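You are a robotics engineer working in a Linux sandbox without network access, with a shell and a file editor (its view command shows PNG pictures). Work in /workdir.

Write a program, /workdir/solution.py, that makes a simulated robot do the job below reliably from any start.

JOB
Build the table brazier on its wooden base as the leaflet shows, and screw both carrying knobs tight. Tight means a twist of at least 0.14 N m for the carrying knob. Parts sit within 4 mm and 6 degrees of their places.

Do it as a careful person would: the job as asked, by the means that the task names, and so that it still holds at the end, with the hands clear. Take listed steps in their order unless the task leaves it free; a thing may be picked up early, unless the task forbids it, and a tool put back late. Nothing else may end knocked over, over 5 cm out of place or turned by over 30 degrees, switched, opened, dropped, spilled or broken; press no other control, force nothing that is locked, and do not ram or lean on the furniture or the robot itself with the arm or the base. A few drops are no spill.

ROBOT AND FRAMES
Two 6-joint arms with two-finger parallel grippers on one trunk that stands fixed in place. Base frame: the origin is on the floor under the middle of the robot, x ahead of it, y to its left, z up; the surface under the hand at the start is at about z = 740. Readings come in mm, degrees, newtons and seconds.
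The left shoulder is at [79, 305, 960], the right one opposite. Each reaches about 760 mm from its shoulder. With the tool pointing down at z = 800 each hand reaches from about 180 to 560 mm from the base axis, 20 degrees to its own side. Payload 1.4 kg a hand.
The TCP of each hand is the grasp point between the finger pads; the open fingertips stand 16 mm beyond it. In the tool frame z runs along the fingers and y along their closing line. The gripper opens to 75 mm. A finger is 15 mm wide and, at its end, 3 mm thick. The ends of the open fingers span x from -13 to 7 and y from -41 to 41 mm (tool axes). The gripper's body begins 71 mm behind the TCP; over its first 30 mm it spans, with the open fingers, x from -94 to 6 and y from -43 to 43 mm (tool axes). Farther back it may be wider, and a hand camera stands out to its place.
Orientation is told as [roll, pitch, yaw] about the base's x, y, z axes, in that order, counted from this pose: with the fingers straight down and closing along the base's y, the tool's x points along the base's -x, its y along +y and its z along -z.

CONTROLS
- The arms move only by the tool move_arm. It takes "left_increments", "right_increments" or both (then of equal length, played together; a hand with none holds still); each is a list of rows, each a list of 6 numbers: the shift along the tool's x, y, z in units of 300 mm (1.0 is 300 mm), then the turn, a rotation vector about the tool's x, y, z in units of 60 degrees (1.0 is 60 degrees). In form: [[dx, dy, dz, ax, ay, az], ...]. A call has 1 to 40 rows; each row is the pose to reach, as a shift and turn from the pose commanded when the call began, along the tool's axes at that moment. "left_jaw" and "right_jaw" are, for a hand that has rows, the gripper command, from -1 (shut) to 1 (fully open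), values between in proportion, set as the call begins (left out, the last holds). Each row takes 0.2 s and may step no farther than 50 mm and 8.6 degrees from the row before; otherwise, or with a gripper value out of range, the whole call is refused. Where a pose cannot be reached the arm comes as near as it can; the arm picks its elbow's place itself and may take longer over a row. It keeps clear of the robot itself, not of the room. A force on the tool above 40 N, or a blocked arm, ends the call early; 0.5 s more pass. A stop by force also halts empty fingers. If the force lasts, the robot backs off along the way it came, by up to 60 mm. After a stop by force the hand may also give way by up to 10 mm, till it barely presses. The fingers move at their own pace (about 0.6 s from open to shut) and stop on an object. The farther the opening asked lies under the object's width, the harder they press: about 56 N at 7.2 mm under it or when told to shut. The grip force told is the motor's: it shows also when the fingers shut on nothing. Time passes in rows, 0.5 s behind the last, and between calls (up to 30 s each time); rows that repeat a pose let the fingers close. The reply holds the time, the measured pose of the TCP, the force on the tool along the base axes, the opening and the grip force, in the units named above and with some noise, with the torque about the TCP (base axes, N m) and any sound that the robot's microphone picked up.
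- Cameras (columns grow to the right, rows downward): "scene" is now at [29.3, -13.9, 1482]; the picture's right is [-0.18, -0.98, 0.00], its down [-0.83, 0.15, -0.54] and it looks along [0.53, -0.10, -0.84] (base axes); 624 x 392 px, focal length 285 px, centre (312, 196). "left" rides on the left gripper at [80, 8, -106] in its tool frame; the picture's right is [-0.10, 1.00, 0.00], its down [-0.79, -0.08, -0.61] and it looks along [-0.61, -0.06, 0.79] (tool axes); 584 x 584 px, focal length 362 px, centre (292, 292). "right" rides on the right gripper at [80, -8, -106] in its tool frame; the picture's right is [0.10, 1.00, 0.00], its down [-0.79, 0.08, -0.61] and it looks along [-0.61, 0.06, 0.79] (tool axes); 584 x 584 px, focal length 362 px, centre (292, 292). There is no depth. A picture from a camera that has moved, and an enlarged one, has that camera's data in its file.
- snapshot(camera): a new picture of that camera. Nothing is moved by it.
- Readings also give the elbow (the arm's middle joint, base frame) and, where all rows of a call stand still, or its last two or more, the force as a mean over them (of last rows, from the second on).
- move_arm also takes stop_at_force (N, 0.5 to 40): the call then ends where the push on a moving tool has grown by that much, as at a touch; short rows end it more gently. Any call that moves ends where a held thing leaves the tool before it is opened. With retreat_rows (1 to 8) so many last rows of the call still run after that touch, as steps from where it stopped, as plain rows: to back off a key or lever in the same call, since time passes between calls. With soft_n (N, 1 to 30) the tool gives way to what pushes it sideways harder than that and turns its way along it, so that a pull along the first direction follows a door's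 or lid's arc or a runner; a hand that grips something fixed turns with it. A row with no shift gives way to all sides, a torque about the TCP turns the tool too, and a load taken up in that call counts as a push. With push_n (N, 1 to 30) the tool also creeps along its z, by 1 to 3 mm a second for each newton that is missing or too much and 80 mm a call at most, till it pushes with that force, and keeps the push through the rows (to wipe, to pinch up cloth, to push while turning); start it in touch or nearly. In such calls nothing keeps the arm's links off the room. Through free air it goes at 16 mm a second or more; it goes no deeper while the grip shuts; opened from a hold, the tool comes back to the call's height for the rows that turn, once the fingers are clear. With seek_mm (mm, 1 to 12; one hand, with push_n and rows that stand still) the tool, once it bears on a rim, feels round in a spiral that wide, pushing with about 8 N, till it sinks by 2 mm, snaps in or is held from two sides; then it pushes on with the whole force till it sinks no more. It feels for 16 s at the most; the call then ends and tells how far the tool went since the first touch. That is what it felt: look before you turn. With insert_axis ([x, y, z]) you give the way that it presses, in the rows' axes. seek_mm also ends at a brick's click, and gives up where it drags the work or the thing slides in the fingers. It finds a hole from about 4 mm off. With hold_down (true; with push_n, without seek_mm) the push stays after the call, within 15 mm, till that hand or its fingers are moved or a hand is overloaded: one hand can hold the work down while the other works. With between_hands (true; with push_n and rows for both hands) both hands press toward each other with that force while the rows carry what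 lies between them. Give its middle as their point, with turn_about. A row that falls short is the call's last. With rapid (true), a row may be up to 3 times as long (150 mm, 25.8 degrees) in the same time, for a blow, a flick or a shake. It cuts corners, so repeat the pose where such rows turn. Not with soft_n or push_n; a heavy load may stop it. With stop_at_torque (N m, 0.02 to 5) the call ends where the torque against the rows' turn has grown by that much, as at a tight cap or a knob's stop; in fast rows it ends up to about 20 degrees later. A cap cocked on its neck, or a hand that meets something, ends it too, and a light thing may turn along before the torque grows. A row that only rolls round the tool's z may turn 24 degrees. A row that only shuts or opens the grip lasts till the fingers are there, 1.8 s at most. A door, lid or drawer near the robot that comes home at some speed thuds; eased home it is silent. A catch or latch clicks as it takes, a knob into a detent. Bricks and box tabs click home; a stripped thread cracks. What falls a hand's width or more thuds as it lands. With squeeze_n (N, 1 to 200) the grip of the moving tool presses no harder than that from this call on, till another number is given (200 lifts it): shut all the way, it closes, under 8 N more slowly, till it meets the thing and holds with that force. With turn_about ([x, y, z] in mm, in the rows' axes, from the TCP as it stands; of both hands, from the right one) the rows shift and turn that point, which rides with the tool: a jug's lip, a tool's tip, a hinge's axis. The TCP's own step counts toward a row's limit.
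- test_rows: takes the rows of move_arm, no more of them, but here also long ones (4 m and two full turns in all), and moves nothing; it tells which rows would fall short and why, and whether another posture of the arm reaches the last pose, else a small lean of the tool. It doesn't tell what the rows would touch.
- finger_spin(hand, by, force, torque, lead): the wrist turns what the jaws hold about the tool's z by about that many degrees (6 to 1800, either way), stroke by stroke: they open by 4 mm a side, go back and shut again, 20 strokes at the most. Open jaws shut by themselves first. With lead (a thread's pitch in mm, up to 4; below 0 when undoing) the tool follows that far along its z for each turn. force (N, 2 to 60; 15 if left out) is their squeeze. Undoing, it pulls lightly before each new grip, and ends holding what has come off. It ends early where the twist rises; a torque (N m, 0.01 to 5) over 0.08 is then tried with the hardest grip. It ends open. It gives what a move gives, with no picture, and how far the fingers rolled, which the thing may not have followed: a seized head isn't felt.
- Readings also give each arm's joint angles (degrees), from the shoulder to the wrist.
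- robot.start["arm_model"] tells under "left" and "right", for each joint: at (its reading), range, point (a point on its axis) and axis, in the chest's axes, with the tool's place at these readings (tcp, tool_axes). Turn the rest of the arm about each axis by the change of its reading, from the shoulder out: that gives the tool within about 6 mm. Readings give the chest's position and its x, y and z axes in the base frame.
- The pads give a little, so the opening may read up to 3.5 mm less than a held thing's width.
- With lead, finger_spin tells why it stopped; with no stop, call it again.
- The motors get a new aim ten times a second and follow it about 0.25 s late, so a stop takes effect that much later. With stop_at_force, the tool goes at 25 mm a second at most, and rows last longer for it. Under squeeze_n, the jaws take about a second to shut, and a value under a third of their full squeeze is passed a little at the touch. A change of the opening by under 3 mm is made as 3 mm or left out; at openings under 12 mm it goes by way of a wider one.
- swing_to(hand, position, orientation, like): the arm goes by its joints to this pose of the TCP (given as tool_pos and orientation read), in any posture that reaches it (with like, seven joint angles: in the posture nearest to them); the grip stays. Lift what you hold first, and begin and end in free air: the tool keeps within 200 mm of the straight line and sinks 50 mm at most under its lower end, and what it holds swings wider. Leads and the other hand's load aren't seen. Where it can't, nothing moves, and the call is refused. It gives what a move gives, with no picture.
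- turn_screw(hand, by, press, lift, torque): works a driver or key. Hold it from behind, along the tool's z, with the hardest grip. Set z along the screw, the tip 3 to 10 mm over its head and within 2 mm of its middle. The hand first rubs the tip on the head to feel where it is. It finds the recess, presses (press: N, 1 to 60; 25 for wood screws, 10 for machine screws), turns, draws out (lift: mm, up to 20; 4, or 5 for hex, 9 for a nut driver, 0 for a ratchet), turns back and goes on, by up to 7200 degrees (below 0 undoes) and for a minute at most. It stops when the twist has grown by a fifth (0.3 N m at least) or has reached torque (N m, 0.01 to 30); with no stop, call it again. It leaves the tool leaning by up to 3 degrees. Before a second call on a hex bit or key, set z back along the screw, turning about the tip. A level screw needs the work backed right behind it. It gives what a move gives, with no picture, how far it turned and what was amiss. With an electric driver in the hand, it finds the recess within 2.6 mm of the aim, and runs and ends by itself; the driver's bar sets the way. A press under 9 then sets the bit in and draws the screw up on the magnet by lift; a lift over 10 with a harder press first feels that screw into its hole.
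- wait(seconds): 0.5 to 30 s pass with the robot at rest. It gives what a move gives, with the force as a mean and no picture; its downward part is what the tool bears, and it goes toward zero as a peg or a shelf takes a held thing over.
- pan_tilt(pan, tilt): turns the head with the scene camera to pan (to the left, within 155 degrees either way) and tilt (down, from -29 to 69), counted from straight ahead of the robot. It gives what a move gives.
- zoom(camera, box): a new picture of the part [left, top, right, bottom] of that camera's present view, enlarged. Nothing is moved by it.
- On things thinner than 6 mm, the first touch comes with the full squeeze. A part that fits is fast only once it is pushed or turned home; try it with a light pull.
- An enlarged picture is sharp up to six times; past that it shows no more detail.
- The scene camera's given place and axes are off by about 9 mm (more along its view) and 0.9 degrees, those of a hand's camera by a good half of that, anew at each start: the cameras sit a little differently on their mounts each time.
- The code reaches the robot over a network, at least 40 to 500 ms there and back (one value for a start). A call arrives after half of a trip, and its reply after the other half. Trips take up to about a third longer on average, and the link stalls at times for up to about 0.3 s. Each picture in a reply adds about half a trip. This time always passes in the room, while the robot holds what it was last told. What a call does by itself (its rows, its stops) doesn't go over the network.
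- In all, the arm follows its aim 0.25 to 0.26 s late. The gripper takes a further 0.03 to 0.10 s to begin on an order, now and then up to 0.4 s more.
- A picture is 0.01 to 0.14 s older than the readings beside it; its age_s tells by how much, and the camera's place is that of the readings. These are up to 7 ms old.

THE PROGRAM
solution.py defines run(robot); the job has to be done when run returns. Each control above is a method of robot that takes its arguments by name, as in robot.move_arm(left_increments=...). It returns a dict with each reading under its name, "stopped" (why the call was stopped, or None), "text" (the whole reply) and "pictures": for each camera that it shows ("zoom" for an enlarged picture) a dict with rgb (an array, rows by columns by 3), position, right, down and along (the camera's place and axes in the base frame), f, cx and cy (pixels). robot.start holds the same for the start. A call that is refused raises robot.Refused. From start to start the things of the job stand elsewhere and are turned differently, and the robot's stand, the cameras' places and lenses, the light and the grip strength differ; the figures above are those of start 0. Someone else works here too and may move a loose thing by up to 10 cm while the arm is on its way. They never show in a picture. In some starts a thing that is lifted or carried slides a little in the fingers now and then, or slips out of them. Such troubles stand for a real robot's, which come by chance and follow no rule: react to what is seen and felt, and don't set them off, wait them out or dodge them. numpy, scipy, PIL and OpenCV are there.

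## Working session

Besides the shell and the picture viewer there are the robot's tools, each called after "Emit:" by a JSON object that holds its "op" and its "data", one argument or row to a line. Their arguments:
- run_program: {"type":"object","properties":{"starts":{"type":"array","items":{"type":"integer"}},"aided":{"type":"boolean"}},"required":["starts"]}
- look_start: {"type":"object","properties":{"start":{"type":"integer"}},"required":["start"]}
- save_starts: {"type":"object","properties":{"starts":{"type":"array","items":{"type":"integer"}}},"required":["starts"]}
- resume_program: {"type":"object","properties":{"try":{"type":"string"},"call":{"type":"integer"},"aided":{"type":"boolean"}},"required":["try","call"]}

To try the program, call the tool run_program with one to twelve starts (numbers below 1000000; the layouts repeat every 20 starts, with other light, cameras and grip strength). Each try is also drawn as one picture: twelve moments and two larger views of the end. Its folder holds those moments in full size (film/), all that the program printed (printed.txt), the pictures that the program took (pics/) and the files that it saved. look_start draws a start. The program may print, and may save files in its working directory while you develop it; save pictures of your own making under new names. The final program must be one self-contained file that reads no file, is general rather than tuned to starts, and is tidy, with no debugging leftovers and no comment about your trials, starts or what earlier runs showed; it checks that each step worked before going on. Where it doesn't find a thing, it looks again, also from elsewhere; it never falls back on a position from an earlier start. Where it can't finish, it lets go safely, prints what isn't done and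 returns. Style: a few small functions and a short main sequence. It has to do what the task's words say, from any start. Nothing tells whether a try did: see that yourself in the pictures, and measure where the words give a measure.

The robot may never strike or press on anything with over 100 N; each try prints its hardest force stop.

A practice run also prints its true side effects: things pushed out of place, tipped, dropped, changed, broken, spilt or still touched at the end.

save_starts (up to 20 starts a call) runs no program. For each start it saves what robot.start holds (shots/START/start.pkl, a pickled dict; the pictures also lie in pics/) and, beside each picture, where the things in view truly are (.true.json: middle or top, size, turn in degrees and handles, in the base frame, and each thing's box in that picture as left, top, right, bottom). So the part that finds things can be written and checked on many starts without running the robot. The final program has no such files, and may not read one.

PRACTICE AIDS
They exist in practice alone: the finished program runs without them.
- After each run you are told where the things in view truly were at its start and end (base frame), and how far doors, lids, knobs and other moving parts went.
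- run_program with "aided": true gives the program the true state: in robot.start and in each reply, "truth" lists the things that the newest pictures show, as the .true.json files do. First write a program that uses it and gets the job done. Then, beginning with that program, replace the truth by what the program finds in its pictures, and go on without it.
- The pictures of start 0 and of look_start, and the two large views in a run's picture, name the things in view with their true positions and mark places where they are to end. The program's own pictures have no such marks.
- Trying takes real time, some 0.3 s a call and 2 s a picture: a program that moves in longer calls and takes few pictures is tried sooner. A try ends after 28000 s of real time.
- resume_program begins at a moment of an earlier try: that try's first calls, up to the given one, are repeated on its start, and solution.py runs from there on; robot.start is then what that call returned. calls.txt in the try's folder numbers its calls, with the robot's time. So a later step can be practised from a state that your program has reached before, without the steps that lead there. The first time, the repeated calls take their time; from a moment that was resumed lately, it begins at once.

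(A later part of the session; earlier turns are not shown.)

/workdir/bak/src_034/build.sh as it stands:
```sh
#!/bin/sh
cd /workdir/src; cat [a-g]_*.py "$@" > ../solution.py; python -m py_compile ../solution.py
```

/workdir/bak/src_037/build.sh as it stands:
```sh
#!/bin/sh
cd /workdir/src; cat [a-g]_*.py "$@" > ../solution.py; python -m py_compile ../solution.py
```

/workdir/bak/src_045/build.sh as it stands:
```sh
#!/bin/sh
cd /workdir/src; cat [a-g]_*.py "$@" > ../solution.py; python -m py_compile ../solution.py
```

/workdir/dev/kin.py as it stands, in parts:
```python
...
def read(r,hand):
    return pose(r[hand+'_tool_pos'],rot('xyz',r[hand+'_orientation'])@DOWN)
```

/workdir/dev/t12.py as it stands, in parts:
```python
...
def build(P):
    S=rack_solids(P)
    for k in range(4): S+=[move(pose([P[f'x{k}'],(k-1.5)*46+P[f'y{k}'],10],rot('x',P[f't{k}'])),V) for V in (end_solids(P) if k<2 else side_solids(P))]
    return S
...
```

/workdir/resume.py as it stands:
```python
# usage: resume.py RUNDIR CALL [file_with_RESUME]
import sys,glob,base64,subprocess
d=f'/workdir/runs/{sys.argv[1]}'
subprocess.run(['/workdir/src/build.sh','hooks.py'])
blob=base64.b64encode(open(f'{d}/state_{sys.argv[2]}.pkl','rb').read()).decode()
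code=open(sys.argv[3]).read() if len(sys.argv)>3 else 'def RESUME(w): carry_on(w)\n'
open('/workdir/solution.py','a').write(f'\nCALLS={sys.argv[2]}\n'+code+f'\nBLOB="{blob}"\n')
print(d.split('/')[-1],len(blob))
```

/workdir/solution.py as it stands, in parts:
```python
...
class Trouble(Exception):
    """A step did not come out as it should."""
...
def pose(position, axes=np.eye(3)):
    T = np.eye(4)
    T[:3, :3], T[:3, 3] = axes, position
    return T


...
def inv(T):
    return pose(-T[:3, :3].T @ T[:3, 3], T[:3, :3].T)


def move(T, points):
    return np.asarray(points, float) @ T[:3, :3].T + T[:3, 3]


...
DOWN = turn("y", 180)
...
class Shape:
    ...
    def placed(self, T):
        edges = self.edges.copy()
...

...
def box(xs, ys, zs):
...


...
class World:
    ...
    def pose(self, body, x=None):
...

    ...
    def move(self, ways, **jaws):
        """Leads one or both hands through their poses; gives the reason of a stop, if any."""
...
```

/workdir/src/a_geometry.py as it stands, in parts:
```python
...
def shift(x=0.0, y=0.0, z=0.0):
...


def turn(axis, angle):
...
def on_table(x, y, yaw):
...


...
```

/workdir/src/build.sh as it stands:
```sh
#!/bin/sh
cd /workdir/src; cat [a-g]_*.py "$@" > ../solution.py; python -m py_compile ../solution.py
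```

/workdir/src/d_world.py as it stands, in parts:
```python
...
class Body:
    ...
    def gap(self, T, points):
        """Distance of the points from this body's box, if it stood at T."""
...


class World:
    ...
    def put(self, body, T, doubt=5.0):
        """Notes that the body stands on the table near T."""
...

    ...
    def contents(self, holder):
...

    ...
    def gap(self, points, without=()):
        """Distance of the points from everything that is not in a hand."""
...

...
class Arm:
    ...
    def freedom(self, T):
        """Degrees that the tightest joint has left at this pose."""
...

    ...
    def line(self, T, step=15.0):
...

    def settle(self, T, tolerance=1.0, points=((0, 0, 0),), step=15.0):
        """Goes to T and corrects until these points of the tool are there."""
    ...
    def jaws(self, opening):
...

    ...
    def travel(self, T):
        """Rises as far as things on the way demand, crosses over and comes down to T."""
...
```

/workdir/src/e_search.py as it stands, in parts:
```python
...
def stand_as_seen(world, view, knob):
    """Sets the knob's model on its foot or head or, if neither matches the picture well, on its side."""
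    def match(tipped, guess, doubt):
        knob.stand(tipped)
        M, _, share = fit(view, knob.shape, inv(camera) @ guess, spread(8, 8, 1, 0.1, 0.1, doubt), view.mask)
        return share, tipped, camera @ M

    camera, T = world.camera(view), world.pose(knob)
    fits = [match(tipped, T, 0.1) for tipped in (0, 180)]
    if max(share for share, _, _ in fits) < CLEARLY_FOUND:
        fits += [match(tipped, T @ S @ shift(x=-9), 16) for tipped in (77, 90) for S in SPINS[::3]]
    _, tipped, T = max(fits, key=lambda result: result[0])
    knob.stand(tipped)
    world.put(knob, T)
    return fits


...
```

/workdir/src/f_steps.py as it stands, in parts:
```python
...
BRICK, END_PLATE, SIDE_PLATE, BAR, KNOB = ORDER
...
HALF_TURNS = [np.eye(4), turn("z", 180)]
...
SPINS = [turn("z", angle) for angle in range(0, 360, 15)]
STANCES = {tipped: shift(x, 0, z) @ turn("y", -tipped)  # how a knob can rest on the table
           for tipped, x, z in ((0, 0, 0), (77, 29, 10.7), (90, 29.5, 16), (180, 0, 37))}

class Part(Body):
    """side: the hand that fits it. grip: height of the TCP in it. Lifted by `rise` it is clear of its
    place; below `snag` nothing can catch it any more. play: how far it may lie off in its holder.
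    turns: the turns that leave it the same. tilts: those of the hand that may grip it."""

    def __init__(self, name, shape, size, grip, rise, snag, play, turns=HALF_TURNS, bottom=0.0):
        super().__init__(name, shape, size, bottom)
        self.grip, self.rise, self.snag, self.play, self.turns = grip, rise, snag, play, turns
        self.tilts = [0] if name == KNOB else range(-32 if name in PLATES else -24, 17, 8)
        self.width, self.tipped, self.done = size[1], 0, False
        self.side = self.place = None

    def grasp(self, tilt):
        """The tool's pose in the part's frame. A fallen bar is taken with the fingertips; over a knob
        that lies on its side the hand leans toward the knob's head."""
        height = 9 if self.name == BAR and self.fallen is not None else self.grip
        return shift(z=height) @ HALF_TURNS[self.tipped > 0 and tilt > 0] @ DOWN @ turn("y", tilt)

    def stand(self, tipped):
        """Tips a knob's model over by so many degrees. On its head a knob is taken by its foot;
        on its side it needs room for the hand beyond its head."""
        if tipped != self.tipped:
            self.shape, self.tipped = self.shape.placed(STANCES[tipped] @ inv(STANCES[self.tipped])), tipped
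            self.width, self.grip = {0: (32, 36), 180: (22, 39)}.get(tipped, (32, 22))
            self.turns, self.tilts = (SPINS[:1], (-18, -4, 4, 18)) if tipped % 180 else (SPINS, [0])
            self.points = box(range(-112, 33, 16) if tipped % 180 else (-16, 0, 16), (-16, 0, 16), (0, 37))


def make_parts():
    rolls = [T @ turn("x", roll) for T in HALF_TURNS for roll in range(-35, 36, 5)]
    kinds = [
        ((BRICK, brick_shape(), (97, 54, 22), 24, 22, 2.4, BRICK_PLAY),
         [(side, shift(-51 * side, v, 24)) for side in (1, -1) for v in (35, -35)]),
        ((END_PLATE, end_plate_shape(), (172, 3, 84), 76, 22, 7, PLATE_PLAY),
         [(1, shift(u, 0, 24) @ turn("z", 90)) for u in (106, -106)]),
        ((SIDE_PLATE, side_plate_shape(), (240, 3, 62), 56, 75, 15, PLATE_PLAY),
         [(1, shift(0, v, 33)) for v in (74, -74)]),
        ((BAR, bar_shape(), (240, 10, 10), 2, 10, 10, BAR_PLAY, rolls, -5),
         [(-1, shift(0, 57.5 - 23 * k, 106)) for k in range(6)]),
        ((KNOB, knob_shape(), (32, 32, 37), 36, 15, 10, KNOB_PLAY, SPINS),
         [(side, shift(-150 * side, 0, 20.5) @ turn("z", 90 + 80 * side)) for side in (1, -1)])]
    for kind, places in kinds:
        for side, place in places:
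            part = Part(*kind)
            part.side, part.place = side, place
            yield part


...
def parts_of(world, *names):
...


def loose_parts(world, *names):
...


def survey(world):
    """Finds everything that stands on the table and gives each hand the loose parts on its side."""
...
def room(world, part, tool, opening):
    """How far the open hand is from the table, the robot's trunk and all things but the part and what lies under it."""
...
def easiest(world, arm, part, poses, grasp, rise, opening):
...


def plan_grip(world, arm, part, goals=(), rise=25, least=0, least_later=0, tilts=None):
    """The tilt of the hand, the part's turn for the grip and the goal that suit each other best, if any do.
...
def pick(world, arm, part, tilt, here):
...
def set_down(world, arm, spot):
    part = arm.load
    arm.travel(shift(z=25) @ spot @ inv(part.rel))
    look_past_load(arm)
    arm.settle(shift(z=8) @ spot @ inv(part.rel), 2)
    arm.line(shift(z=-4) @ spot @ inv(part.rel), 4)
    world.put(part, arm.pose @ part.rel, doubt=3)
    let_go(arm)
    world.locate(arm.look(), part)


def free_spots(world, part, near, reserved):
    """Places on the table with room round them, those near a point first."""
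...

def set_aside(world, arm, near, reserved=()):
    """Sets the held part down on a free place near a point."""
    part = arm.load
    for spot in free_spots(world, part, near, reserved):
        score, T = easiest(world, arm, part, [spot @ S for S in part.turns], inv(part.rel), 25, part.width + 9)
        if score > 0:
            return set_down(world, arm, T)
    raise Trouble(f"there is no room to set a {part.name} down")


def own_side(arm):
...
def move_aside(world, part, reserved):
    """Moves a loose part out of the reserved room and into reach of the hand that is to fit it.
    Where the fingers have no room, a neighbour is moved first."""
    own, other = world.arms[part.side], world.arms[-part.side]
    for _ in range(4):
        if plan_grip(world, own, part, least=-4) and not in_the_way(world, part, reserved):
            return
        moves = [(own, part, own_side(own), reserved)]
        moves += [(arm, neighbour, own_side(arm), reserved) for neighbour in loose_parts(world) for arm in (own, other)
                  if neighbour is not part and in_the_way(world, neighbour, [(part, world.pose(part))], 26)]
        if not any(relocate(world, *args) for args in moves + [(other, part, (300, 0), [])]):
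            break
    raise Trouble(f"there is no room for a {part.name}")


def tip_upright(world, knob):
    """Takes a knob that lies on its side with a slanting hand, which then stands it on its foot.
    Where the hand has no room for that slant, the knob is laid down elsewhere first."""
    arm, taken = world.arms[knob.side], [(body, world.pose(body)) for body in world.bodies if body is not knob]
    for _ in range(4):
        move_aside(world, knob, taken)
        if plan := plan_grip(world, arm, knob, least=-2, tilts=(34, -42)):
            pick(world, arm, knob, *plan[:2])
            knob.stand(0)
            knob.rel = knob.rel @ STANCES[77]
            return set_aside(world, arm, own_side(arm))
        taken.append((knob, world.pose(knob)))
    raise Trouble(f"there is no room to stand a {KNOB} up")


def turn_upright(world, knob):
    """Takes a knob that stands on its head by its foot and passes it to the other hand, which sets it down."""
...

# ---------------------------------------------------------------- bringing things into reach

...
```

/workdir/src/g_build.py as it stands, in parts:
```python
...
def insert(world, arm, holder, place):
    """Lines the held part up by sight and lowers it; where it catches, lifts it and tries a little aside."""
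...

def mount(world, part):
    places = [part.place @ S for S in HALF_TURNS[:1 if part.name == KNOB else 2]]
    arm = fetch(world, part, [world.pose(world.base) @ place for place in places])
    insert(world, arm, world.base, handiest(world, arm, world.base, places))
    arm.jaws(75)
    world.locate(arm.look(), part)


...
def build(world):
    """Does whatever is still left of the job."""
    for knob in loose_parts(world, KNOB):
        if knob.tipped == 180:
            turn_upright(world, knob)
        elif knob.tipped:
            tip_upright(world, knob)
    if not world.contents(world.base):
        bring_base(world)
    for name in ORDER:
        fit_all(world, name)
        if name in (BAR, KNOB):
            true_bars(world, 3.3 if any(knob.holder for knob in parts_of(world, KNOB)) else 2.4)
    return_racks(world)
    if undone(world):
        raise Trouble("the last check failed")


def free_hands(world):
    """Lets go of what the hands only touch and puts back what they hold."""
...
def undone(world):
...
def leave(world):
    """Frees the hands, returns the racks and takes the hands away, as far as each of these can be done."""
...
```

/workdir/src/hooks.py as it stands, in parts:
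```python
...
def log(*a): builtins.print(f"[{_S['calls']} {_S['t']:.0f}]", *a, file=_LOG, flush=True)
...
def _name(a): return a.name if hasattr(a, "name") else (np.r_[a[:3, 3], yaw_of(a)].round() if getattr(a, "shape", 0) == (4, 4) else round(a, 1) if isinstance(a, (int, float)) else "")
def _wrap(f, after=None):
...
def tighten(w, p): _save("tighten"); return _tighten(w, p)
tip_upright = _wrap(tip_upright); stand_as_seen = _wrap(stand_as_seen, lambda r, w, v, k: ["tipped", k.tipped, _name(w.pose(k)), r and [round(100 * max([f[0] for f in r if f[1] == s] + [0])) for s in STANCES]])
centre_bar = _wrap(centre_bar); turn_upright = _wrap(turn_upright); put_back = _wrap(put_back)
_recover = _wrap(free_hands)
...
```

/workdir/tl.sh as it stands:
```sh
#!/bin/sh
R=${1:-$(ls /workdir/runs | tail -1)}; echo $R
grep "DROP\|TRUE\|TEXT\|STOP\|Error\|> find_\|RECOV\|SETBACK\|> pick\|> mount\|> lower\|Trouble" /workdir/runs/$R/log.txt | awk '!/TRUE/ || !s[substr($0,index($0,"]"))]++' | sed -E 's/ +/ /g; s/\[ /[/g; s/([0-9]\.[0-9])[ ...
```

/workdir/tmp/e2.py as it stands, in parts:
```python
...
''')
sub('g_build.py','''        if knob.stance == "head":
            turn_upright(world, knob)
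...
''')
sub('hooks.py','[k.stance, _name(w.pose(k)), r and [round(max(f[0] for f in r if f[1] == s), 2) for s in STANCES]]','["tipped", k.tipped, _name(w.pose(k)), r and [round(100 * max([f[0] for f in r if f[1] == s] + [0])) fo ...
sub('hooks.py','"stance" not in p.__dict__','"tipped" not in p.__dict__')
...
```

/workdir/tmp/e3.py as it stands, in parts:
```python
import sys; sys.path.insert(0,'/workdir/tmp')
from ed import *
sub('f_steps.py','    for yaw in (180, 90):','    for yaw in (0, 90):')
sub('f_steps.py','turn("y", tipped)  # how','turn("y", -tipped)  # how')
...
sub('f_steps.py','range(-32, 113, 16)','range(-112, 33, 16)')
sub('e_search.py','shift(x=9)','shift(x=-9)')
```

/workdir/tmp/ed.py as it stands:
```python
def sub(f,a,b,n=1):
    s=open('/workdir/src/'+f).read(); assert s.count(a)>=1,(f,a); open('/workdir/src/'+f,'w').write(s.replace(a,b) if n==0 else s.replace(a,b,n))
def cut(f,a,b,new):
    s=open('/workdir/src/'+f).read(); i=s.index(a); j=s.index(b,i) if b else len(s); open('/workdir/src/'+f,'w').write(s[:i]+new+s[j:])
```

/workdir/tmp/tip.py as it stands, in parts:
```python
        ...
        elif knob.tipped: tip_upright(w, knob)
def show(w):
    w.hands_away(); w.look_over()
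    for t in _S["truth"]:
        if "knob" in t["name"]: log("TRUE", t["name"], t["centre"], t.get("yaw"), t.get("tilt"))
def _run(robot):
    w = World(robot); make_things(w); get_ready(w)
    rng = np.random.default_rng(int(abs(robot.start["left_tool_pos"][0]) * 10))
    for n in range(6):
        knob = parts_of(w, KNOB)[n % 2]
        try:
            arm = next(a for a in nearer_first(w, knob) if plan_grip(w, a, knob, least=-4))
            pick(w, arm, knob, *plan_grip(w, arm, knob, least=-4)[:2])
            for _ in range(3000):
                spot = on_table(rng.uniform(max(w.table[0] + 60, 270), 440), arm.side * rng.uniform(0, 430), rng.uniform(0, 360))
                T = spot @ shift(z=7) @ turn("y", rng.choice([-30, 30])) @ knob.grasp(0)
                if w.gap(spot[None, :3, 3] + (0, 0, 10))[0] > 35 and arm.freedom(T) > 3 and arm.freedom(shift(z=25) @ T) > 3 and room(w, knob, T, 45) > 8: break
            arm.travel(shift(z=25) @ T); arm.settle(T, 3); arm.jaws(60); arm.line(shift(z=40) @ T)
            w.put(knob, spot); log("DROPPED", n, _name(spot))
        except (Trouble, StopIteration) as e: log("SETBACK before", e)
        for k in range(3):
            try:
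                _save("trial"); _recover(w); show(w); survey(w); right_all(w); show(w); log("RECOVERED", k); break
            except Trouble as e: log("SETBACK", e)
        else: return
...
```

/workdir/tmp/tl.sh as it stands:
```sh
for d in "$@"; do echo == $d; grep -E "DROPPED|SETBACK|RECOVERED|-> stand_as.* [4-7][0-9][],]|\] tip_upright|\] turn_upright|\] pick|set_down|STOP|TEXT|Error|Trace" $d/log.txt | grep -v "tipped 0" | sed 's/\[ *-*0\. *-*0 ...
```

Emit:
{"op": "run_program", "data": {
  "starts": [116,46,53],
  "aided": true
}}

```text
start 116: the program ran to its end; ended at 744 s after 424 calls; force stops 0; side effects: none; picture: runs/049_start116/film.png
truly, at the start (base frame, mm): brazier base middle [492.0, -30.0, 763.0], turned -92.0 degrees; firebrick middle [335.0, 360.0, 751.0], turned -163.0 degrees; firebrick middle [318.0, 191.0, 751.0], turned 54.0 degrees; firebrick middle [313.0, -146.0, 751.0], turned -166.0 degrees; firebrick middle [339.0, -405.0, 751.0], turned 43.0 degrees; notched end plate middle [478.0, 280.0, 792.0], turned -67.0 degrees; side plate middle [563.0, 315.0, 781.0], turned -67.0 degrees; notched end plate middle [520.0, 298.0, 792.0], turned -67.0 degrees; side plate middle [605.0, 333.0, 781.0], turned -67.0 degrees; grill bar middle [483.0, -360.0, 767.0], turned -105.0 degrees; grill bar middle [522.0, -371.0, 767.0], turned -105.0 degrees; grill bar middle [560.0, -381.0, 767.0], turned -105.0 degrees; grill bar middle [599.0, -391.0, 767.0], turned -105.0 degrees; grill bar middle [638.0, -402.0, 767.0], turned -105.0 degrees; grill bar middle [676.0, -412.0, 767.0], turned -105.0 degrees; carrying knob middle [327.0, 3.0, 758.0], turned -109.0 degrees
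truly, at the end (base frame, mm): brazier base middle [492.0, -30.0, 763.0], turned -92.0 degrees; firebrick middle [335.0, 360.0, 751.0], turned -163.0 degrees; firebrick middle [318.0, 191.0, 751.0], turned 54.0 degrees; firebrick middle [313.0, -146.0, 751.0], turned -166.0 degrees; firebrick middle [339.0, -405.0, 751.0], turned 43.0 degrees; notched end plate middle [480.0, 281.0, 792.0], turned -67.0 degrees; side plate middle [563.0, 315.0, 781.0], turned -67.0 degrees; notched end plate middle [520.0, 298.0, 792.0], turned -67.0 degrees; side plate middle [605.0, 333.0, 781.0], turned -67.0 degrees; grill bar middle [483.0, -360.0, 767.0], turned -105.0 degrees; grill bar middle [522.0, -371.0, 767.0], turned -105.0 degrees; grill bar middle [560.0, -381.0, 767.0], turned -105.0 degrees; grill bar middle [599.0, -391.0, 767.0], turned -105.0 degrees; grill bar middle [638.0, -402.0, 767.0], turned -105.0 degrees; grill bar middle [676.0, -412.0, 767.0], turned -105.0 degrees; carrying knob middle [447.0, 257.0, 756.0], turned 42.0 degrees

start 46: the program ran to its end; ended at 382 s after 163 calls; force stops 0; side effects: none; picture: runs/049_start46/film.png
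truly, at the start (base frame, mm): brazier base middle [513.0, 20.0, 763.0], turned 95.0 degrees; firebrick middle [389.0, 443.0, 751.0], turned -64.0 degrees; firebrick middle [350.0, 284.0, 751.0], turned -44.0 degrees; firebrick middle [322.0, -87.0, 751.0], turned -24.0 degrees; firebrick middle [382.0, -303.0, 751.0], turned 107.0 degrees; notched end plate middle [572.0, 343.0, 792.0], turned -62.0 degrees; side plate middle [653.0, 386.0, 781.0], turned -62.0 degrees; notched end plate middle [612.0, 364.0, 792.0], turned -62.0 degrees; side plate middle [694.0, 407.0, 781.0], turned -62.0 degrees; grill bar middle [504.0, -322.0, 767.0], turned -101.0 degrees; grill bar middle [543.0, -329.0, 767.0], turned -101.0 degrees; grill bar middle [583.0, -337.0, 767.0], turned -101.0 degrees; grill bar middle [622.0, -344.0, 767.0], turned -101.0 degrees; grill bar middle [661.0, -352.0, 767.0], turned -101.0 degrees; grill bar middle [700.0, -360.0, 767.0], turned -101.0 degrees; carrying knob middle [329.0, 138.0, 758.0], turned 87.0 degrees
truly, at the end (base frame, mm): brazier base middle [513.0, 20.0, 763.0], turned 95.0 degrees; firebrick middle [389.0, 443.0, 751.0], turned -64.0 degrees; firebrick middle [350.0, 284.0, 751.0], turned -44.0 degrees; firebrick middle [322.0, -87.0, 751.0], turned -24.0 degrees; firebrick middle [382.0, -303.0, 751.0], turned 107.0 degrees; notched end plate middle [572.0, 343.0, 792.0], turned -62.0 degrees; side plate middle [653.0, 386.0, 781.0], turned -62.0 degrees; notched end plate middle [612.0, 364.0, 792.0], turned -62.0 degrees; side plate middle [694.0, 407.0, 781.0], turned -62.0 degrees; grill bar middle [504.0, -322.0, 767.0], turned -101.0 degrees; grill bar middle [543.0, -329.0, 767.0], turned -101.0 degrees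; grill bar middle [583.0, -337.0, 767.0], turned -101.0 degrees; grill bar middle [622.0, -344.0, 767.0], turned -101.0 degrees; grill bar middle [661.0, -352.0, 767.0], turned -101.0 degrees; grill bar middle [700.0, -360.0, 767.0], turned -101.0 degrees; carrying knob middle [102.0, 146.0, 61.0], turned 161.0 degrees

start 53: the program ran to its end; ended at 883 s after 445 calls; force stops 0; side effects: none; picture: runs/049_start53/film.png
truly, at the start (base frame, mm): brazier base middle [540.0, 36.0, 763.0], turned -97.0 degrees; firebrick middle [348.0, 450.0, 751.0], turned 139.0 degrees; firebrick middle [336.0, 105.0, 751.0], turned -103.0 degrees; firebrick middle [310.0, -198.0, 751.0], turned -6.0 degrees; firebrick middle [300.0, -346.0, 751.0], turned -97.0 degrees; notched end plate middle [506.0, 364.0, 792.0], turned -82.0 degrees; side plate middle [597.0, 377.0, 781.0], turned -82.0 degrees; notched end plate middle [551.0, 370.0, 792.0], turned -82.0 degrees; side plate middle [642.0, 383.0, 781.0], turned -82.0 degrees; grill bar middle [418.0, -300.0, 767.0], turned -103.0 degrees; grill bar middle [457.0, -309.0, 767.0], turned -103.0 degrees; grill bar middle [496.0, -318.0, 767.0], turned -103.0 degrees; grill bar middle [535.0, -327.0, 767.0], turned -103.0 degrees; grill bar middle [574.0, -336.0, 767.0], turned -103.0 degrees; grill bar middle [613.0, -345.0, 767.0], turned -103.0 degrees; carrying knob middle [334.0, 275.0, 758.0], turned 90.0 degrees
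truly, at the end (base frame, mm): brazier base middle [540.0, 36.0, 763.0], turned -97.0 degrees; firebrick middle [348.0, 450.0, 751.0], turned 139.0 degrees; firebrick middle [336.0, 105.0, 751.0], turned -103.0 degrees; firebrick middle [310.0, -198.0, 751.0], turned -6.0 degrees; firebrick middle [300.0, -346.0, 751.0], turned -97.0 degrees; notched end plate middle [507.0, 364.0, 792.0], turned -82.0 degrees; side plate middle [597.0, 377.0, 781.0], turned -82.0 degrees; notched end plate middle [551.0, 370.0, 792.0], turned -82.0 degrees; side plate middle [642.0, 383.0, 781.0], turned -82.0 degrees; grill bar middle [418.0, -300.0, 767.0], turned -103.0 degrees; grill bar middle [457.0, -309.0, 767.0], turned -103.0 degrees; grill bar middle [496.0, -318.0, 767.0], turned -103.0 degrees; grill bar middle [535.0, -327.0, 767.0], turned -103.0 degrees; grill bar middle [574.0, -336.0, 767.0], turned -103.0 degrees; grill bar middle [613.0, -345.0, 767.0], turned -103.0 degrees; carrying knob middle [329.0, 349.0, 758.0], turned -179.0 degrees
```

```bash
cd /workdir && sh tmp/tl.sh runs/049*; grep TRUE runs/049_start116/log.txt | tail -3; ls runs/049_start116/pics | grep png | sort -n | grep -v zoom | tail -22 | tr '\n' ' '
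```

```text
== runs/049_start116
47 pick left knob 30 [ 0. 0. 0. -165.]
DROPPED 0 [382. 268. 4.];81 tipped 77 [390. 271. 4.] [27, 66, 44, 25];82 tip_upright knob;82 pick left knob -18 ;96 set_down left [325. 459. 0.];105 pick left knob -42 ;116 set_down left [315. 449. 0.];130 RECOVERED 0;130 pick right knob 30 
DROPPED 1 [ 423. -316. -25.];163 tipped 77 [ 426. -321. -23.] [32, 61, 40, 31];163 tip_upright knob;163 pick right knob -42 ;174 set_down right [ 275. -331. 30.];186 RECOVERED 0;186 pick left knob 30 
DROPPED 2 [351. 267. 83.];223 tipped 77 [348. 271. 80.] [27, 64, 47, 27];224 tip_upright knob;224 pick left knob -4 ;236 set_down left [325. 459. 0.];245 pick left knob -42 ;256 set_down left [305. 449. 0.];270 RECOVERED 0;270 pick right knob 30 
DROPPED 3 [ 405. -361. -55.];303 tipped 77 [ 402. -371. -54.] [37, 63, 38, 35];303 tip_upright knob;303 pick right knob -4 ;319 set_down right [ 325. -281. 0.];328 pick right knob -42 ;340 set_down right [ 275. -331. 30.];352 RECOVERED 0;352 pick left knob 30 
DROPPED 4 [410. 256. -50.];387 tipped 90 [426. 267. -48.] [25, 45, 61, 21];388 tip_upright knob;388 SETBACK there is no room for a knob;405 tipped 90 [427. 267. -48.] [24, 45, 59, 21];406 tip_upright knob;406 SETBACK there is no room for a knob;423 tipped 90 [427. 267. -48.] [23, 45, 60, 20];424 tip_upright knob;424 SETBACK there is no room for a knob;
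== runs/049_start46
47 pick left knob 30 [ 0. 0. 0. 60.]
DROPPED 0 [354. 133. 9.];81 tipped 77 [360. 131. 9.] [36, 67, 45, 30];82 tip_upright knob;82 pick left knob -42 ;94 set_down left [315. 400. 105.];95 STOP stopped in row 5 (left hand): the held thing left the tool; the commanded pose is now the measured one;95 TROUBLE in set_down the left arm stopped: stopped in row 5 (left hand): the held thing left the tool; the c;95 SETBACK the left arm stopped: stopped in row 5 (left hand): the held thing left the tool; the commanded pos;96 TEXT heard: thud;131 SETBACK no knob is to be seen;163 SETBACK no knob is to be seen;
== runs/049_start53
47 pick left knob 30 
DROPPED 0 [342. 217. -90.];81 tipped 180 [345. 245. -90.] [51, 0, 0, 69];82 turn_upright knob;82 pick left knob 0 ;112 set_down right [ 348. -117. 0.];125 RECOVERED 0;125 pick right knob 30 [ 0. 0. 0. 105.]
DROPPED 1 [353. -62. 104.];160 tipped 77 [359. -52. 106.] [19, 62, 53, 27];160 tip_upright knob;160 pick left knob 4 ;176 set_down left [298. 353. 90.];185 pick left knob 34 ;197 set_down left [308. 363. 120.];208 RECOVERED 0;208 pick left knob 30 
DROPPED 2 [417. 407. -70.];241 tipped 180 [424. 425. -70.] [44, 0, 0, 72];242 turn_upright knob;242 pick left knob 0 [ 0. 0. 0. 135.];273 set_down right [ 348. -267. 0.];285 RECOVERED 0;285 pick right knob 30 [ 0. 0. 0. 90.]
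DROPPED 3 [ 405. -164. 102.];320 tipped 180 [ 409. -185. 102.] [49, 0, 0, 66];320 turn_upright knob;320 pick right knob 0 [ 0. 0. 0. 30.];354 set_down left [328. 253. 0.];366 RECOVERED 0;366 pick left knob 30 
DROPPED 4 [406. 136. 8.];401 tipped 77 [405. 144. 5.] [35, 65, 45, 34];402 tip_upright knob;402 pick left knob -4 ;414 set_down left [298. 353. 90.];423 pick left knob 34 ;434 set_down left [318. 353. 120.];445 RECOVERED 0;
[377 687] TRUE carrying knob [447.0, 257.0, 756.0] 42.0 90
[395 708] TRUE carrying knob [447.0, 257.0, 756.0] 42.0 90
[413 730] TRUE carrying knob [447.0, 257.0, 756.0] 42.0 90
307_scene.png 310_right.png 312_right.png 330_scene.png 332_scene.png 344_right.png 346_right.png 360_right.png 367_right.png 370_right.png 372_right.png 382_right.png 389_right.png 392_scene.png 395_left.png 397_left.png 418_scene.png 420_scene.png 436_scene.png 438_scene.png 454_scene.png 456_scene.png 
```

```bash
cd /workdir && grep -E "\-> pick" runs/049_start46/log.txt | cut -c1-100; cat > tmp/e4.py <<'EOF'
import sys; sys.path.insert(0,'/workdir/tmp')
from ed import *
cut('g_build.py','    for knob in loose_parts(world, KNOB):\n        if knob.tipped == 180','    if not world.contents(world.base)','')
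sub('g_build.py','''def mount(world, part):
''','''def mount(world, part):
    if part.tipped == 180:
        turn_upright(world, part)
    elif part.tipped:
        tip_upright(world, part)
''')
sub('e_search.py','''    world.put(knob, T)
    return fits
''','''    world.put(knob, T)
''')
EOF
python tmp/e4.py; grep -h "CHECKPOINT carrying" runs/037_start{56,72,75,79}/log.txt; cat tmp/rec.py
cat > tmp/tip3.py <<'EOF'

MAXREC = 6
def RESUME(w):
    rng = np.random.default_rng(CALLS)
    for knob in parts_of(w, KNOB):
        arm = w.arms[knob.side]
        try:
            pick(w, arm, knob, *plan_grip(w, arm, knob, least=-2, tilts=[30])[:2])
            for _ in range(9000):
                spot = on_table(rng.uniform(max(w.table[0] + 70, 280), 460), arm.side * rng.uniform(150, 430), rng.uniform(0, 360))
                T = spot @ shift(28, 0, 16) @ turn("y", -66) @ knob.grasp(30)
                if 32 < w.gap(spot[None, :3, 3] + (0, 0, 10))[0] < 70 and arm.freedom(T) > 3 and arm.freedom(shift(z=25) @ T) > 3 and room(w, knob, T, 45) > 6: break
            old = w.x[knob.slot].copy()
            arm.travel(shift(z=25) @ T); arm.settle(T, 3); arm.jaws(60); arm.line(shift(z=40) @ T)
            w.put(knob, spot); log("DROPPED", _name(spot))
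        except (Trouble, TypeError) as e: log("SETBACK before", e)
    for attempt in range(5):
        try:
            if attempt: free_hands(w); survey(w)
            build(w); break
        except Trouble as e: log("SETBACK", e)
    leave(w); log("RECOVERED", undone(w))
EOF
```

```text
[58 143]   -> pick 30.6 [ 18.3   0.  -30.8   0.  -30.1   0. ]
[94 218]   -> pick 30.4 [-15.8   0.  -16.3   0.   42.2   0. ]
[654 1048] CHECKPOINT carrying knob 654
[868 1352] CHECKPOINT carrying knob 868
[695 1214] CHECKPOINT carrying knob 695
[921 1564] CHECKPOINT carrying knob 921
[646 1264] CHECKPOINT carrying knob 646
[841 1615] CHECKPOINT carrying knob 841
[757 1220] CHECKPOINT carrying knob 757
[961 1520] CHECKPOINT carrying knob 961
def RESUME(w):
    part = next(a.load for a in w.arms.values() if a.load)
    for k in range(3):
        try:
            _recover(w); survey(w)
            if not part.done: mount(w, part)
            log("RECOVERED", k); return
        except Trouble as e: log("SETBACK", e)
```

```bash
cd /workdir && python resume.py 037_start56 654 tmp/tip3.py
```

```text
037_start56 197156
```

Emit:
{"op": "resume_program", "data": {
  "try": "037_start56",
  "call": 654
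}}

```text
start 56: the program ran to its end; ended at 1729 s after 472 calls; force stops 0; side effects: none; picture: runs/050_start56/film.png
truly, at the start (base frame, mm): brazier base middle [492.0, -30.0, 763.0], turned -92.0 degrees; firebrick middle [335.0, 360.0, 751.0], turned -163.0 degrees; firebrick middle [318.0, 191.0, 751.0], turned 54.0 degrees; firebrick middle [313.0, -146.0, 751.0], turned -166.0 degrees; firebrick middle [339.0, -405.0, 751.0], turned 43.0 degrees; notched end plate middle [478.0, 280.0, 792.0], turned -67.0 degrees; side plate middle [563.0, 315.0, 781.0], turned -67.0 degrees; notched end plate middle [520.0, 298.0, 792.0], turned -67.0 degrees; side plate middle [605.0, 333.0, 781.0], turned -67.0 degrees; grill bar middle [483.0, -360.0, 767.0], turned -105.0 degrees; grill bar middle [522.0, -371.0, 767.0], turned -105.0 degrees; grill bar middle [560.0, -381.0, 767.0], turned -105.0 degrees; grill bar middle [599.0, -391.0, 767.0], turned -105.0 degrees; grill bar middle [638.0, -402.0, 767.0], turned -105.0 degrees; grill bar middle [676.0, -412.0, 767.0], turned -105.0 degrees; carrying knob middle [327.0, 3.0, 758.0], turned -109.0 degrees
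truly, at the end (base frame, mm): brazier base middle [380.0, 24.0, 763.0], turned -89.0 degrees; firebrick middle [413.0, 76.0, 775.0], turned 91.0 degrees; firebrick middle [344.0, 74.0, 775.0], turned 91.0 degrees; firebrick middle [415.0, -27.0, 775.0], turned -89.0 degrees; firebrick middle [346.0, -29.0, 775.0], turned 91.0 degrees; notched end plate middle [381.0, -83.0, 806.0], turned 1.0 degrees; side plate middle [453.0, 25.0, 805.0], turned -89.0 degrees; notched end plate middle [377.0, 129.0, 806.0], turned 1.0 degrees; side plate middle [305.0, 21.0, 805.0], turned 91.0 degrees; grill bar middle [437.0, 24.0, 846.0], turned 91.0 degrees; grill bar middle [414.0, 24.0, 846.0], turned 92.0 degrees; grill bar middle [390.0, 24.0, 846.0], turned 91.0 degrees; grill bar middle [367.0, 23.0, 846.0], turned 91.0 degrees; grill bar middle [345.0, 23.0, 846.0], turned 91.0 degrees; grill bar middle [322.0, 23.0, 846.0], turned 91.0 degrees; carrying knob middle [303.0, -209.0, 758.0], turned 100.0 degrees
```

```bash
cd /workdir && python resume.py 037_start75 646 tmp/tip3.py
```

```text
037_start75 197324
```

Emit:
{"op": "resume_program", "data": {
  "try": "037_start75",
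  "call": 646
}}

```text
start 75: the program ran to its end; ended at 2479 s after 622 calls; force stops 0; side effects: none; picture: runs/051_start75/film.png
truly, at the start (base frame, mm): brazier base middle [494.0, -34.0, 763.0], turned -94.0 degrees; firebrick middle [290.0, 443.0, 751.0], turned 163.0 degrees; firebrick middle [296.0, 266.0, 751.0], turned -23.0 degrees; firebrick middle [308.0, -103.0, 751.0], turned -68.0 degrees; firebrick middle [257.0, -304.0, 751.0], turned -155.0 degrees; notched end plate middle [432.0, 246.0, 792.0], turned -67.0 degrees; side plate middle [517.0, 282.0, 781.0], turned -67.0 degrees; notched end plate middle [475.0, 264.0, 792.0], turned -67.0 degrees; side plate middle [560.0, 299.0, 781.0], turned -67.0 degrees; grill bar middle [394.0, -366.0, 767.0], turned -88.0 degrees; grill bar middle [434.0, -364.0, 767.0], turned -88.0 degrees; grill bar middle [473.0, -363.0, 767.0], turned -88.0 degrees; grill bar middle [513.0, -361.0, 767.0], turned -88.0 degrees; grill bar middle [553.0, -360.0, 767.0], turned -88.0 degrees; grill bar middle [593.0, -358.0, 767.0], turned -88.0 degrees; carrying knob middle [307.0, 30.0, 758.0], turned 42.0 degrees
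truly, at the end (base frame, mm): brazier base middle [338.0, -13.0, 763.0], turned -98.0 degrees; firebrick middle [379.0, 33.0, 775.0], turned 82.0 degrees; firebrick middle [310.0, 42.0, 775.0], turned -98.0 degrees; firebrick middle [365.0, -69.0, 775.0], turned 82.0 degrees; firebrick middle [297.0, -60.0, 775.0], turned -98.0 degrees; notched end plate middle [324.0, -119.0, 806.0], turned -8.0 degrees; side plate middle [411.0, -23.0, 805.0], turned -98.0 degrees; notched end plate middle [352.0, 92.0, 806.0], turned -8.0 degrees; side plate middle [265.0, -4.0, 805.0], turned -98.0 degrees; grill bar middle [394.0, -22.0, 846.0], turned 82.0 degrees; grill bar middle [372.0, -20.0, 846.0], turned 82.0 degrees; grill bar middle [349.0, -15.0, 846.0], turned 82.0 degrees; grill bar middle [326.0, -12.0, 846.0], turned 82.0 degrees; grill bar middle [303.0, -8.0, 846.0], turned -98.0 degrees; grill bar middle [280.0, -5.0, 846.0], turned -98.0 degrees; carrying knob middle [317.0, -162.0, 779.0], turned -146.0 degrees
```

```bash
cd /workdir && sed -i 's/-> stand_as\.\* \[4-7\]\[0-9\]\[\],\]/-> stand_as/' tmp/tl.sh; sh tmp/tl.sh runs/050* runs/051*
```

```text
== runs/050_start56
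654 pick left knob 30 [ 0. 0. 0. 60.]
DROPPED [397. 382. -83.];671 pick right knob 30 
DROPPED [ 413. -189. 99.];691 pick left knob 0 ;694 SETBACK the knob is not where it was expected;706 tipped 180 [406. 411. -83.] None;707 tipped 180 [ 418. -208. 99.] None;710 turn_upright knob;710 pick left knob 0 ;745 set_down right [ 325. -246. 0.];756 pick right knob 0 ;768 set_down right [ 295. -206. 0.];777 pick right knob 0 ;789 set_down right [ 295. -206. 0.];798 pick right knob 0 ;810 set_down right [ 295. -206. 0.];819 pick right knob 0 ;831 set_down right [ 295. -206. 0.];840 SETBACK there is no room for a knob;853 tipped 180 [ 417. -208. 99.] None;856 pick right knob 0 ;868 set_down right [ 295. -206. 0.];877 pick right knob 0 ;888 set_down right [ 295. -206. 0.];896 pick right knob 0 ;907 set_down right [ 295. -206. 0.];915 pick right knob 0 ;926 set_down right [ 295. -206. 0.];934 SETBACK there is no room for a knob;947 tipped 180 [ 417. -208. 99.] None;950 pick right knob 0 ;961 set_down right [ 295. -206. 0.];969 pick right knob 0 ;979 set_down right [ 295. -206. 0.];987 pick right knob 0 ;999 set_down right [ 295. -206. 0.];1008 pick right knob 0 ;1018 set_down right [ 295. -206. 0.];1026 SETBACK there is no room for a knob;1039 tipped 180 [ 417. -208. 99.] None;1042 pick right knob 0 ;1053 set_down right [ 295. -206. 0.];1061 pick right knob 0 ;1073 set_down right [ 295. -206. 0.];1082 pick right knob 0 ;1093 set_down right [ 295. -206. 0.];1101 pick right knob 0 ;1112 set_down right [ 295. -206. 0.];1120 SETBACK there is no room for a knob;1126 RECOVERED ['a knob is not tight', 'a carrying knob is not tight'];
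== runs/051_start75
646 pick left knob 30 [ 0. 0. 0. 75.]
DROPPED [357. 248. 17.];665 pick right knob 30 [ 0. 0. 0. 15.]
DROPPED [ 371. -244. 37.];687 pick left knob 0 ;690 SETBACK the knob is not where it was expected;702 tipped 77 [359. 254. 15.] None;703 tipped 180 [ 347. -257. 37.] None;706 tip_upright knob;706 pick left knob -18 ;718 set_down left [325. 382. 0.];727 pick left knob -42 ;739 set_down left [325. 382. 45.];748 pick left knob 0 ;945 turn_upright knob;945 pick right knob 0 ;979 set_down left [325. 252. 0.];988 pick left knob 0 ;998 set_down left [495. 2. 75.];1008 pick right knob 0 [ 0. 0. 0. -150.];1268 RECOVERED [];
```

```bash
cd /workdir && cp -r src bak/src_051 && cat > tmp/e5.py <<'EOF'
import sys; sys.path.insert(0,'/workdir/tmp')
from ed import *
cut('f_steps.py','STANCES = {','\n\nclass Part','''STANCES = {tipped: shift(x, 0, z) @ turn("y", -tipped)  # how a knob can rest, with its head over the origin
           for tipped, x, z in ((0, 0, 0), (77, 25.8, 10.7), (90, 26.5, 16), (180, 0, 37))}
''')
cut('f_steps.py','    def grasp(self','def make_parts','''    def grasp(self, tilt):
        """The tool's pose in the part's frame. A fallen bar is taken with the fingertips; over a knob
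        that has tipped over the hand leans the way it fell."""
        if self.tipped:
            return shift(z=16) @ HALF_TURNS[tilt > 0] @ DOWN @ turn("y", tilt) @ shift(z=-8)
        return shift(z=9 if self.name == BAR and self.fallen is not None else self.grip) @ DOWN @ turn("y", tilt)

    def stand(self, tipped):
        """Tips a knob's model over by so many degrees; it then needs room for the leaning hand."""
        if tipped != self.tipped:
            self.shape, self.tipped = self.shape.placed(STANCES[tipped] @ inv(STANCES[self.tipped])), tipped
            self.turns, self.tilts = (SPINS[:1], (-18, -4, 4, 18)) if tipped else (SPINS, [0])
            self.points = box(range(-112, 33, 16) if tipped else (-16, 0, 16), (-16, 0, 16), (0, 37))


''')
cut('f_steps.py','def tip_upright','# ---------------------------------------------------------------- bringing','''def tip_back(world, arm, knob, plan):
    """Takes a knob with the hand leaning one way and sets it down with the hand leaning the other way:
    from its head onto its side, or from its side onto its foot."""
    pick(world, arm, knob, *plan[:2])
    tipped = 90 if knob.tipped == 180 else 0
    before, after = (pose(move(STANCES[angle], (0, 0, 26.5))) for angle in (knob.tipped, tipped))
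    knob.rel = knob.rel @ before @ turn("y", -77) @ inv(after)
    knob.stand(tipped)
    set_aside(world, arm, own_side(arm))


def stand_up(world, knob):
    """Puts a knob that has tipped over on its foot. Where the hand cannot lean, it moves the knob first."""
    arm, taken = world.arms[knob.side], [(body, world.pose(body)) for body in world.bodies if body is not knob]
    for _ in range(6):
        move_aside(world, knob, taken)
        if plan := plan_grip(world, arm, knob, least=-2, tilts=(34, -42)):
            tip_back(world, arm, knob, plan)
        else:
            taken.append((knob, world.pose(knob)))
        if not knob.tipped:
            return
    raise Trouble(f"there is no room to stand a {KNOB} up")


''')
sub('f_steps.py','''    part = arm.load
    for spot in free_spots(world, part, near, reserved):
        score, T = easiest(world, arm, part, [spot @ S for S in part.turns], inv(part.rel), 25, part.width + 9)''','''    part = arm.load
    turns = SPINS if part.tipped else part.turns
    for spot in free_spots(world, part, near, ()):
        score, T = easiest(world, arm, part, [spot @ S for S in turns], inv(part.rel), 25, part.width + 9)''')
sub('f_steps.py','''def set_aside(world, arm, near, reserved=()):
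    """Sets the held part down on a free place near a point."""''','''def set_aside(world, arm):
    """Sets the held part down on a free place on the hand's own side."""''')
sub('f_steps.py','free_spots(world, part, near, ())','free_spots(world, part, own_side(arm), ())')
for f in ('f_steps.py','g_build.py'): sub(f,'set_aside(world, arm, own_side(arm))','set_aside(world, arm)',0)
sub('g_build.py','''    if part.tipped == 180:
        turn_upright(world, part)
    elif part.tipped:
        tip_upright(world, part)
''','''    if part.tipped:
        stand_up(world, part)
''')
sub('e_search.py','shift(x=-9)','shift(x=-6)')
sub('hooks.py','tip_upright = _wrap(tip_upright);','tip_back = _wrap(tip_back); stand_up = _wrap(stand_up);')
sub('hooks.py',' turn_upright = _wrap(turn_upright);','')
s=open('/workdir/tmp/tip.py').read()
i=s.index('        if knob.tipped == 180'); j=s.index('def show')
s=s[:i]+'        if knob.tipped: stand_up(w, knob)\n'+s[j:]
s=s.replace("range(6)","range(4)").replace("> 35 and","> 50 and").replace("max(w.table[0] + 60, 270)","max(w.table[0] + 100, 310)").replace("for k in range(3):","for k in range(4):")
open('/workdir/tmp/tip.py','w').write(s)
EOF
python tmp/e5.py && src/build.sh hooks.py && cat tmp/tip.py >> solution.py && python -m py_compile solution.py && grep -n "set_aside\|turn_upright\|tip_upright" solution.py | cut -c1-120; sed -i 's/tip_upright|\\\] turn_upright/stand_up|\\] tip_back/' tmp/tl.sh; cat tmp/tl.sh | cut -c1-220
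```

```text
1265:def set_aside(world, arm):
1319:    set_aside(world, arm)
1530:        set_aside(world, arm)
1704:            set_aside(world, arm)
for d in "$@"; do echo == $d; grep -E "DROPPED|SETBACK|RECOVERED|-> stand_as|\] stand_up|\] tip_back|\] pick|set_down|STOP|TEXT|Error|Trace" $d/log.txt | grep -v "tipped 0" | sed 's/\[ *-*0\. *-*0\. *-*0\. *-*0\.\]//; s/
```

```bash
cd /workdir && ls && ls src tmp bak runs | head -150 && wc -l src/*.py
```

```text
__pycache__
bak
dev
lg.sh
mont.py
pics
resume.py
runs
shots
solution.py
src
start0
tl.sh
tmp
bak:
solution_045.py
src_011
src_019
src_022
src_034
src_037
src_045
src_051

runs:
002_start0
003_start0
004_start8
005_start8
006_start8
007_start10
007_start15
007_start16
007_start4
008_start13
009_start21
009_start24
010_start33
011_start33
012_start33
013_start33
014_start33
015_start33
016_start33
017_start33
018_start33
019_start40
019_start41
019_start42
019_start43
019_start44
019_start45
019_start46
019_start47
019_start48
019_start49
019_start50
019_start51
020_start41
021_start41
022_start52
022_start53
022_start54
022_start55
022_start56
022_start57
022_start58
022_start59
022_start60
022_start61
022_start62
022_start64
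023_start55
024_start55
025_start52
026_start52
027_start52
028_start52
029_start52
030_start52
031_start52
032_start52
033_start52
034_start52
034_start53
034_start55
034_start56
034_start57
034_start63
034_start65
034_start66
034_start67
034_start68
034_start69
034_start70
035_start0
036_start0
037_start56
037_start63
037_start71
037_start72
037_start73
037_start74
037_start75
037_start77
037_start78
037_start79
037_start80
037_start81
038_start41
038_start42
038_start43
038_start46
038_start47
038_start49
038_start52
038_start53
038_start54
038_start58
039_start41
040_start58
041_start41
042_start42
043_start41
044_start43
045_start100
045_start101
045_start116
045_start119
045_start82
045_start84
045_start85
045_start86
045_start87
045_start88
045_start89
045_start90
046_start116
046_start41
046_start43
046_start52
047_start116
047_start43
047_start49
047_start58
048_start116
048_start43
048_start49
048_start58
049_start116
049_start46
049_start53
050_start56
051_start75

src:
a_geometry.py
b_models.py
build.sh
c_fitting.py
d_world.py
e_search.py
f_steps.py
g_build.py
  134 src/a_geometry.py
  161 src/b_models.py
  180 src/c_fitting.py
  320 src/d_world.py
  233 src/e_search.py
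  445 src/f_steps.py
  261 src/g_build.py
  120 src/hooks.py
 1854 total
```

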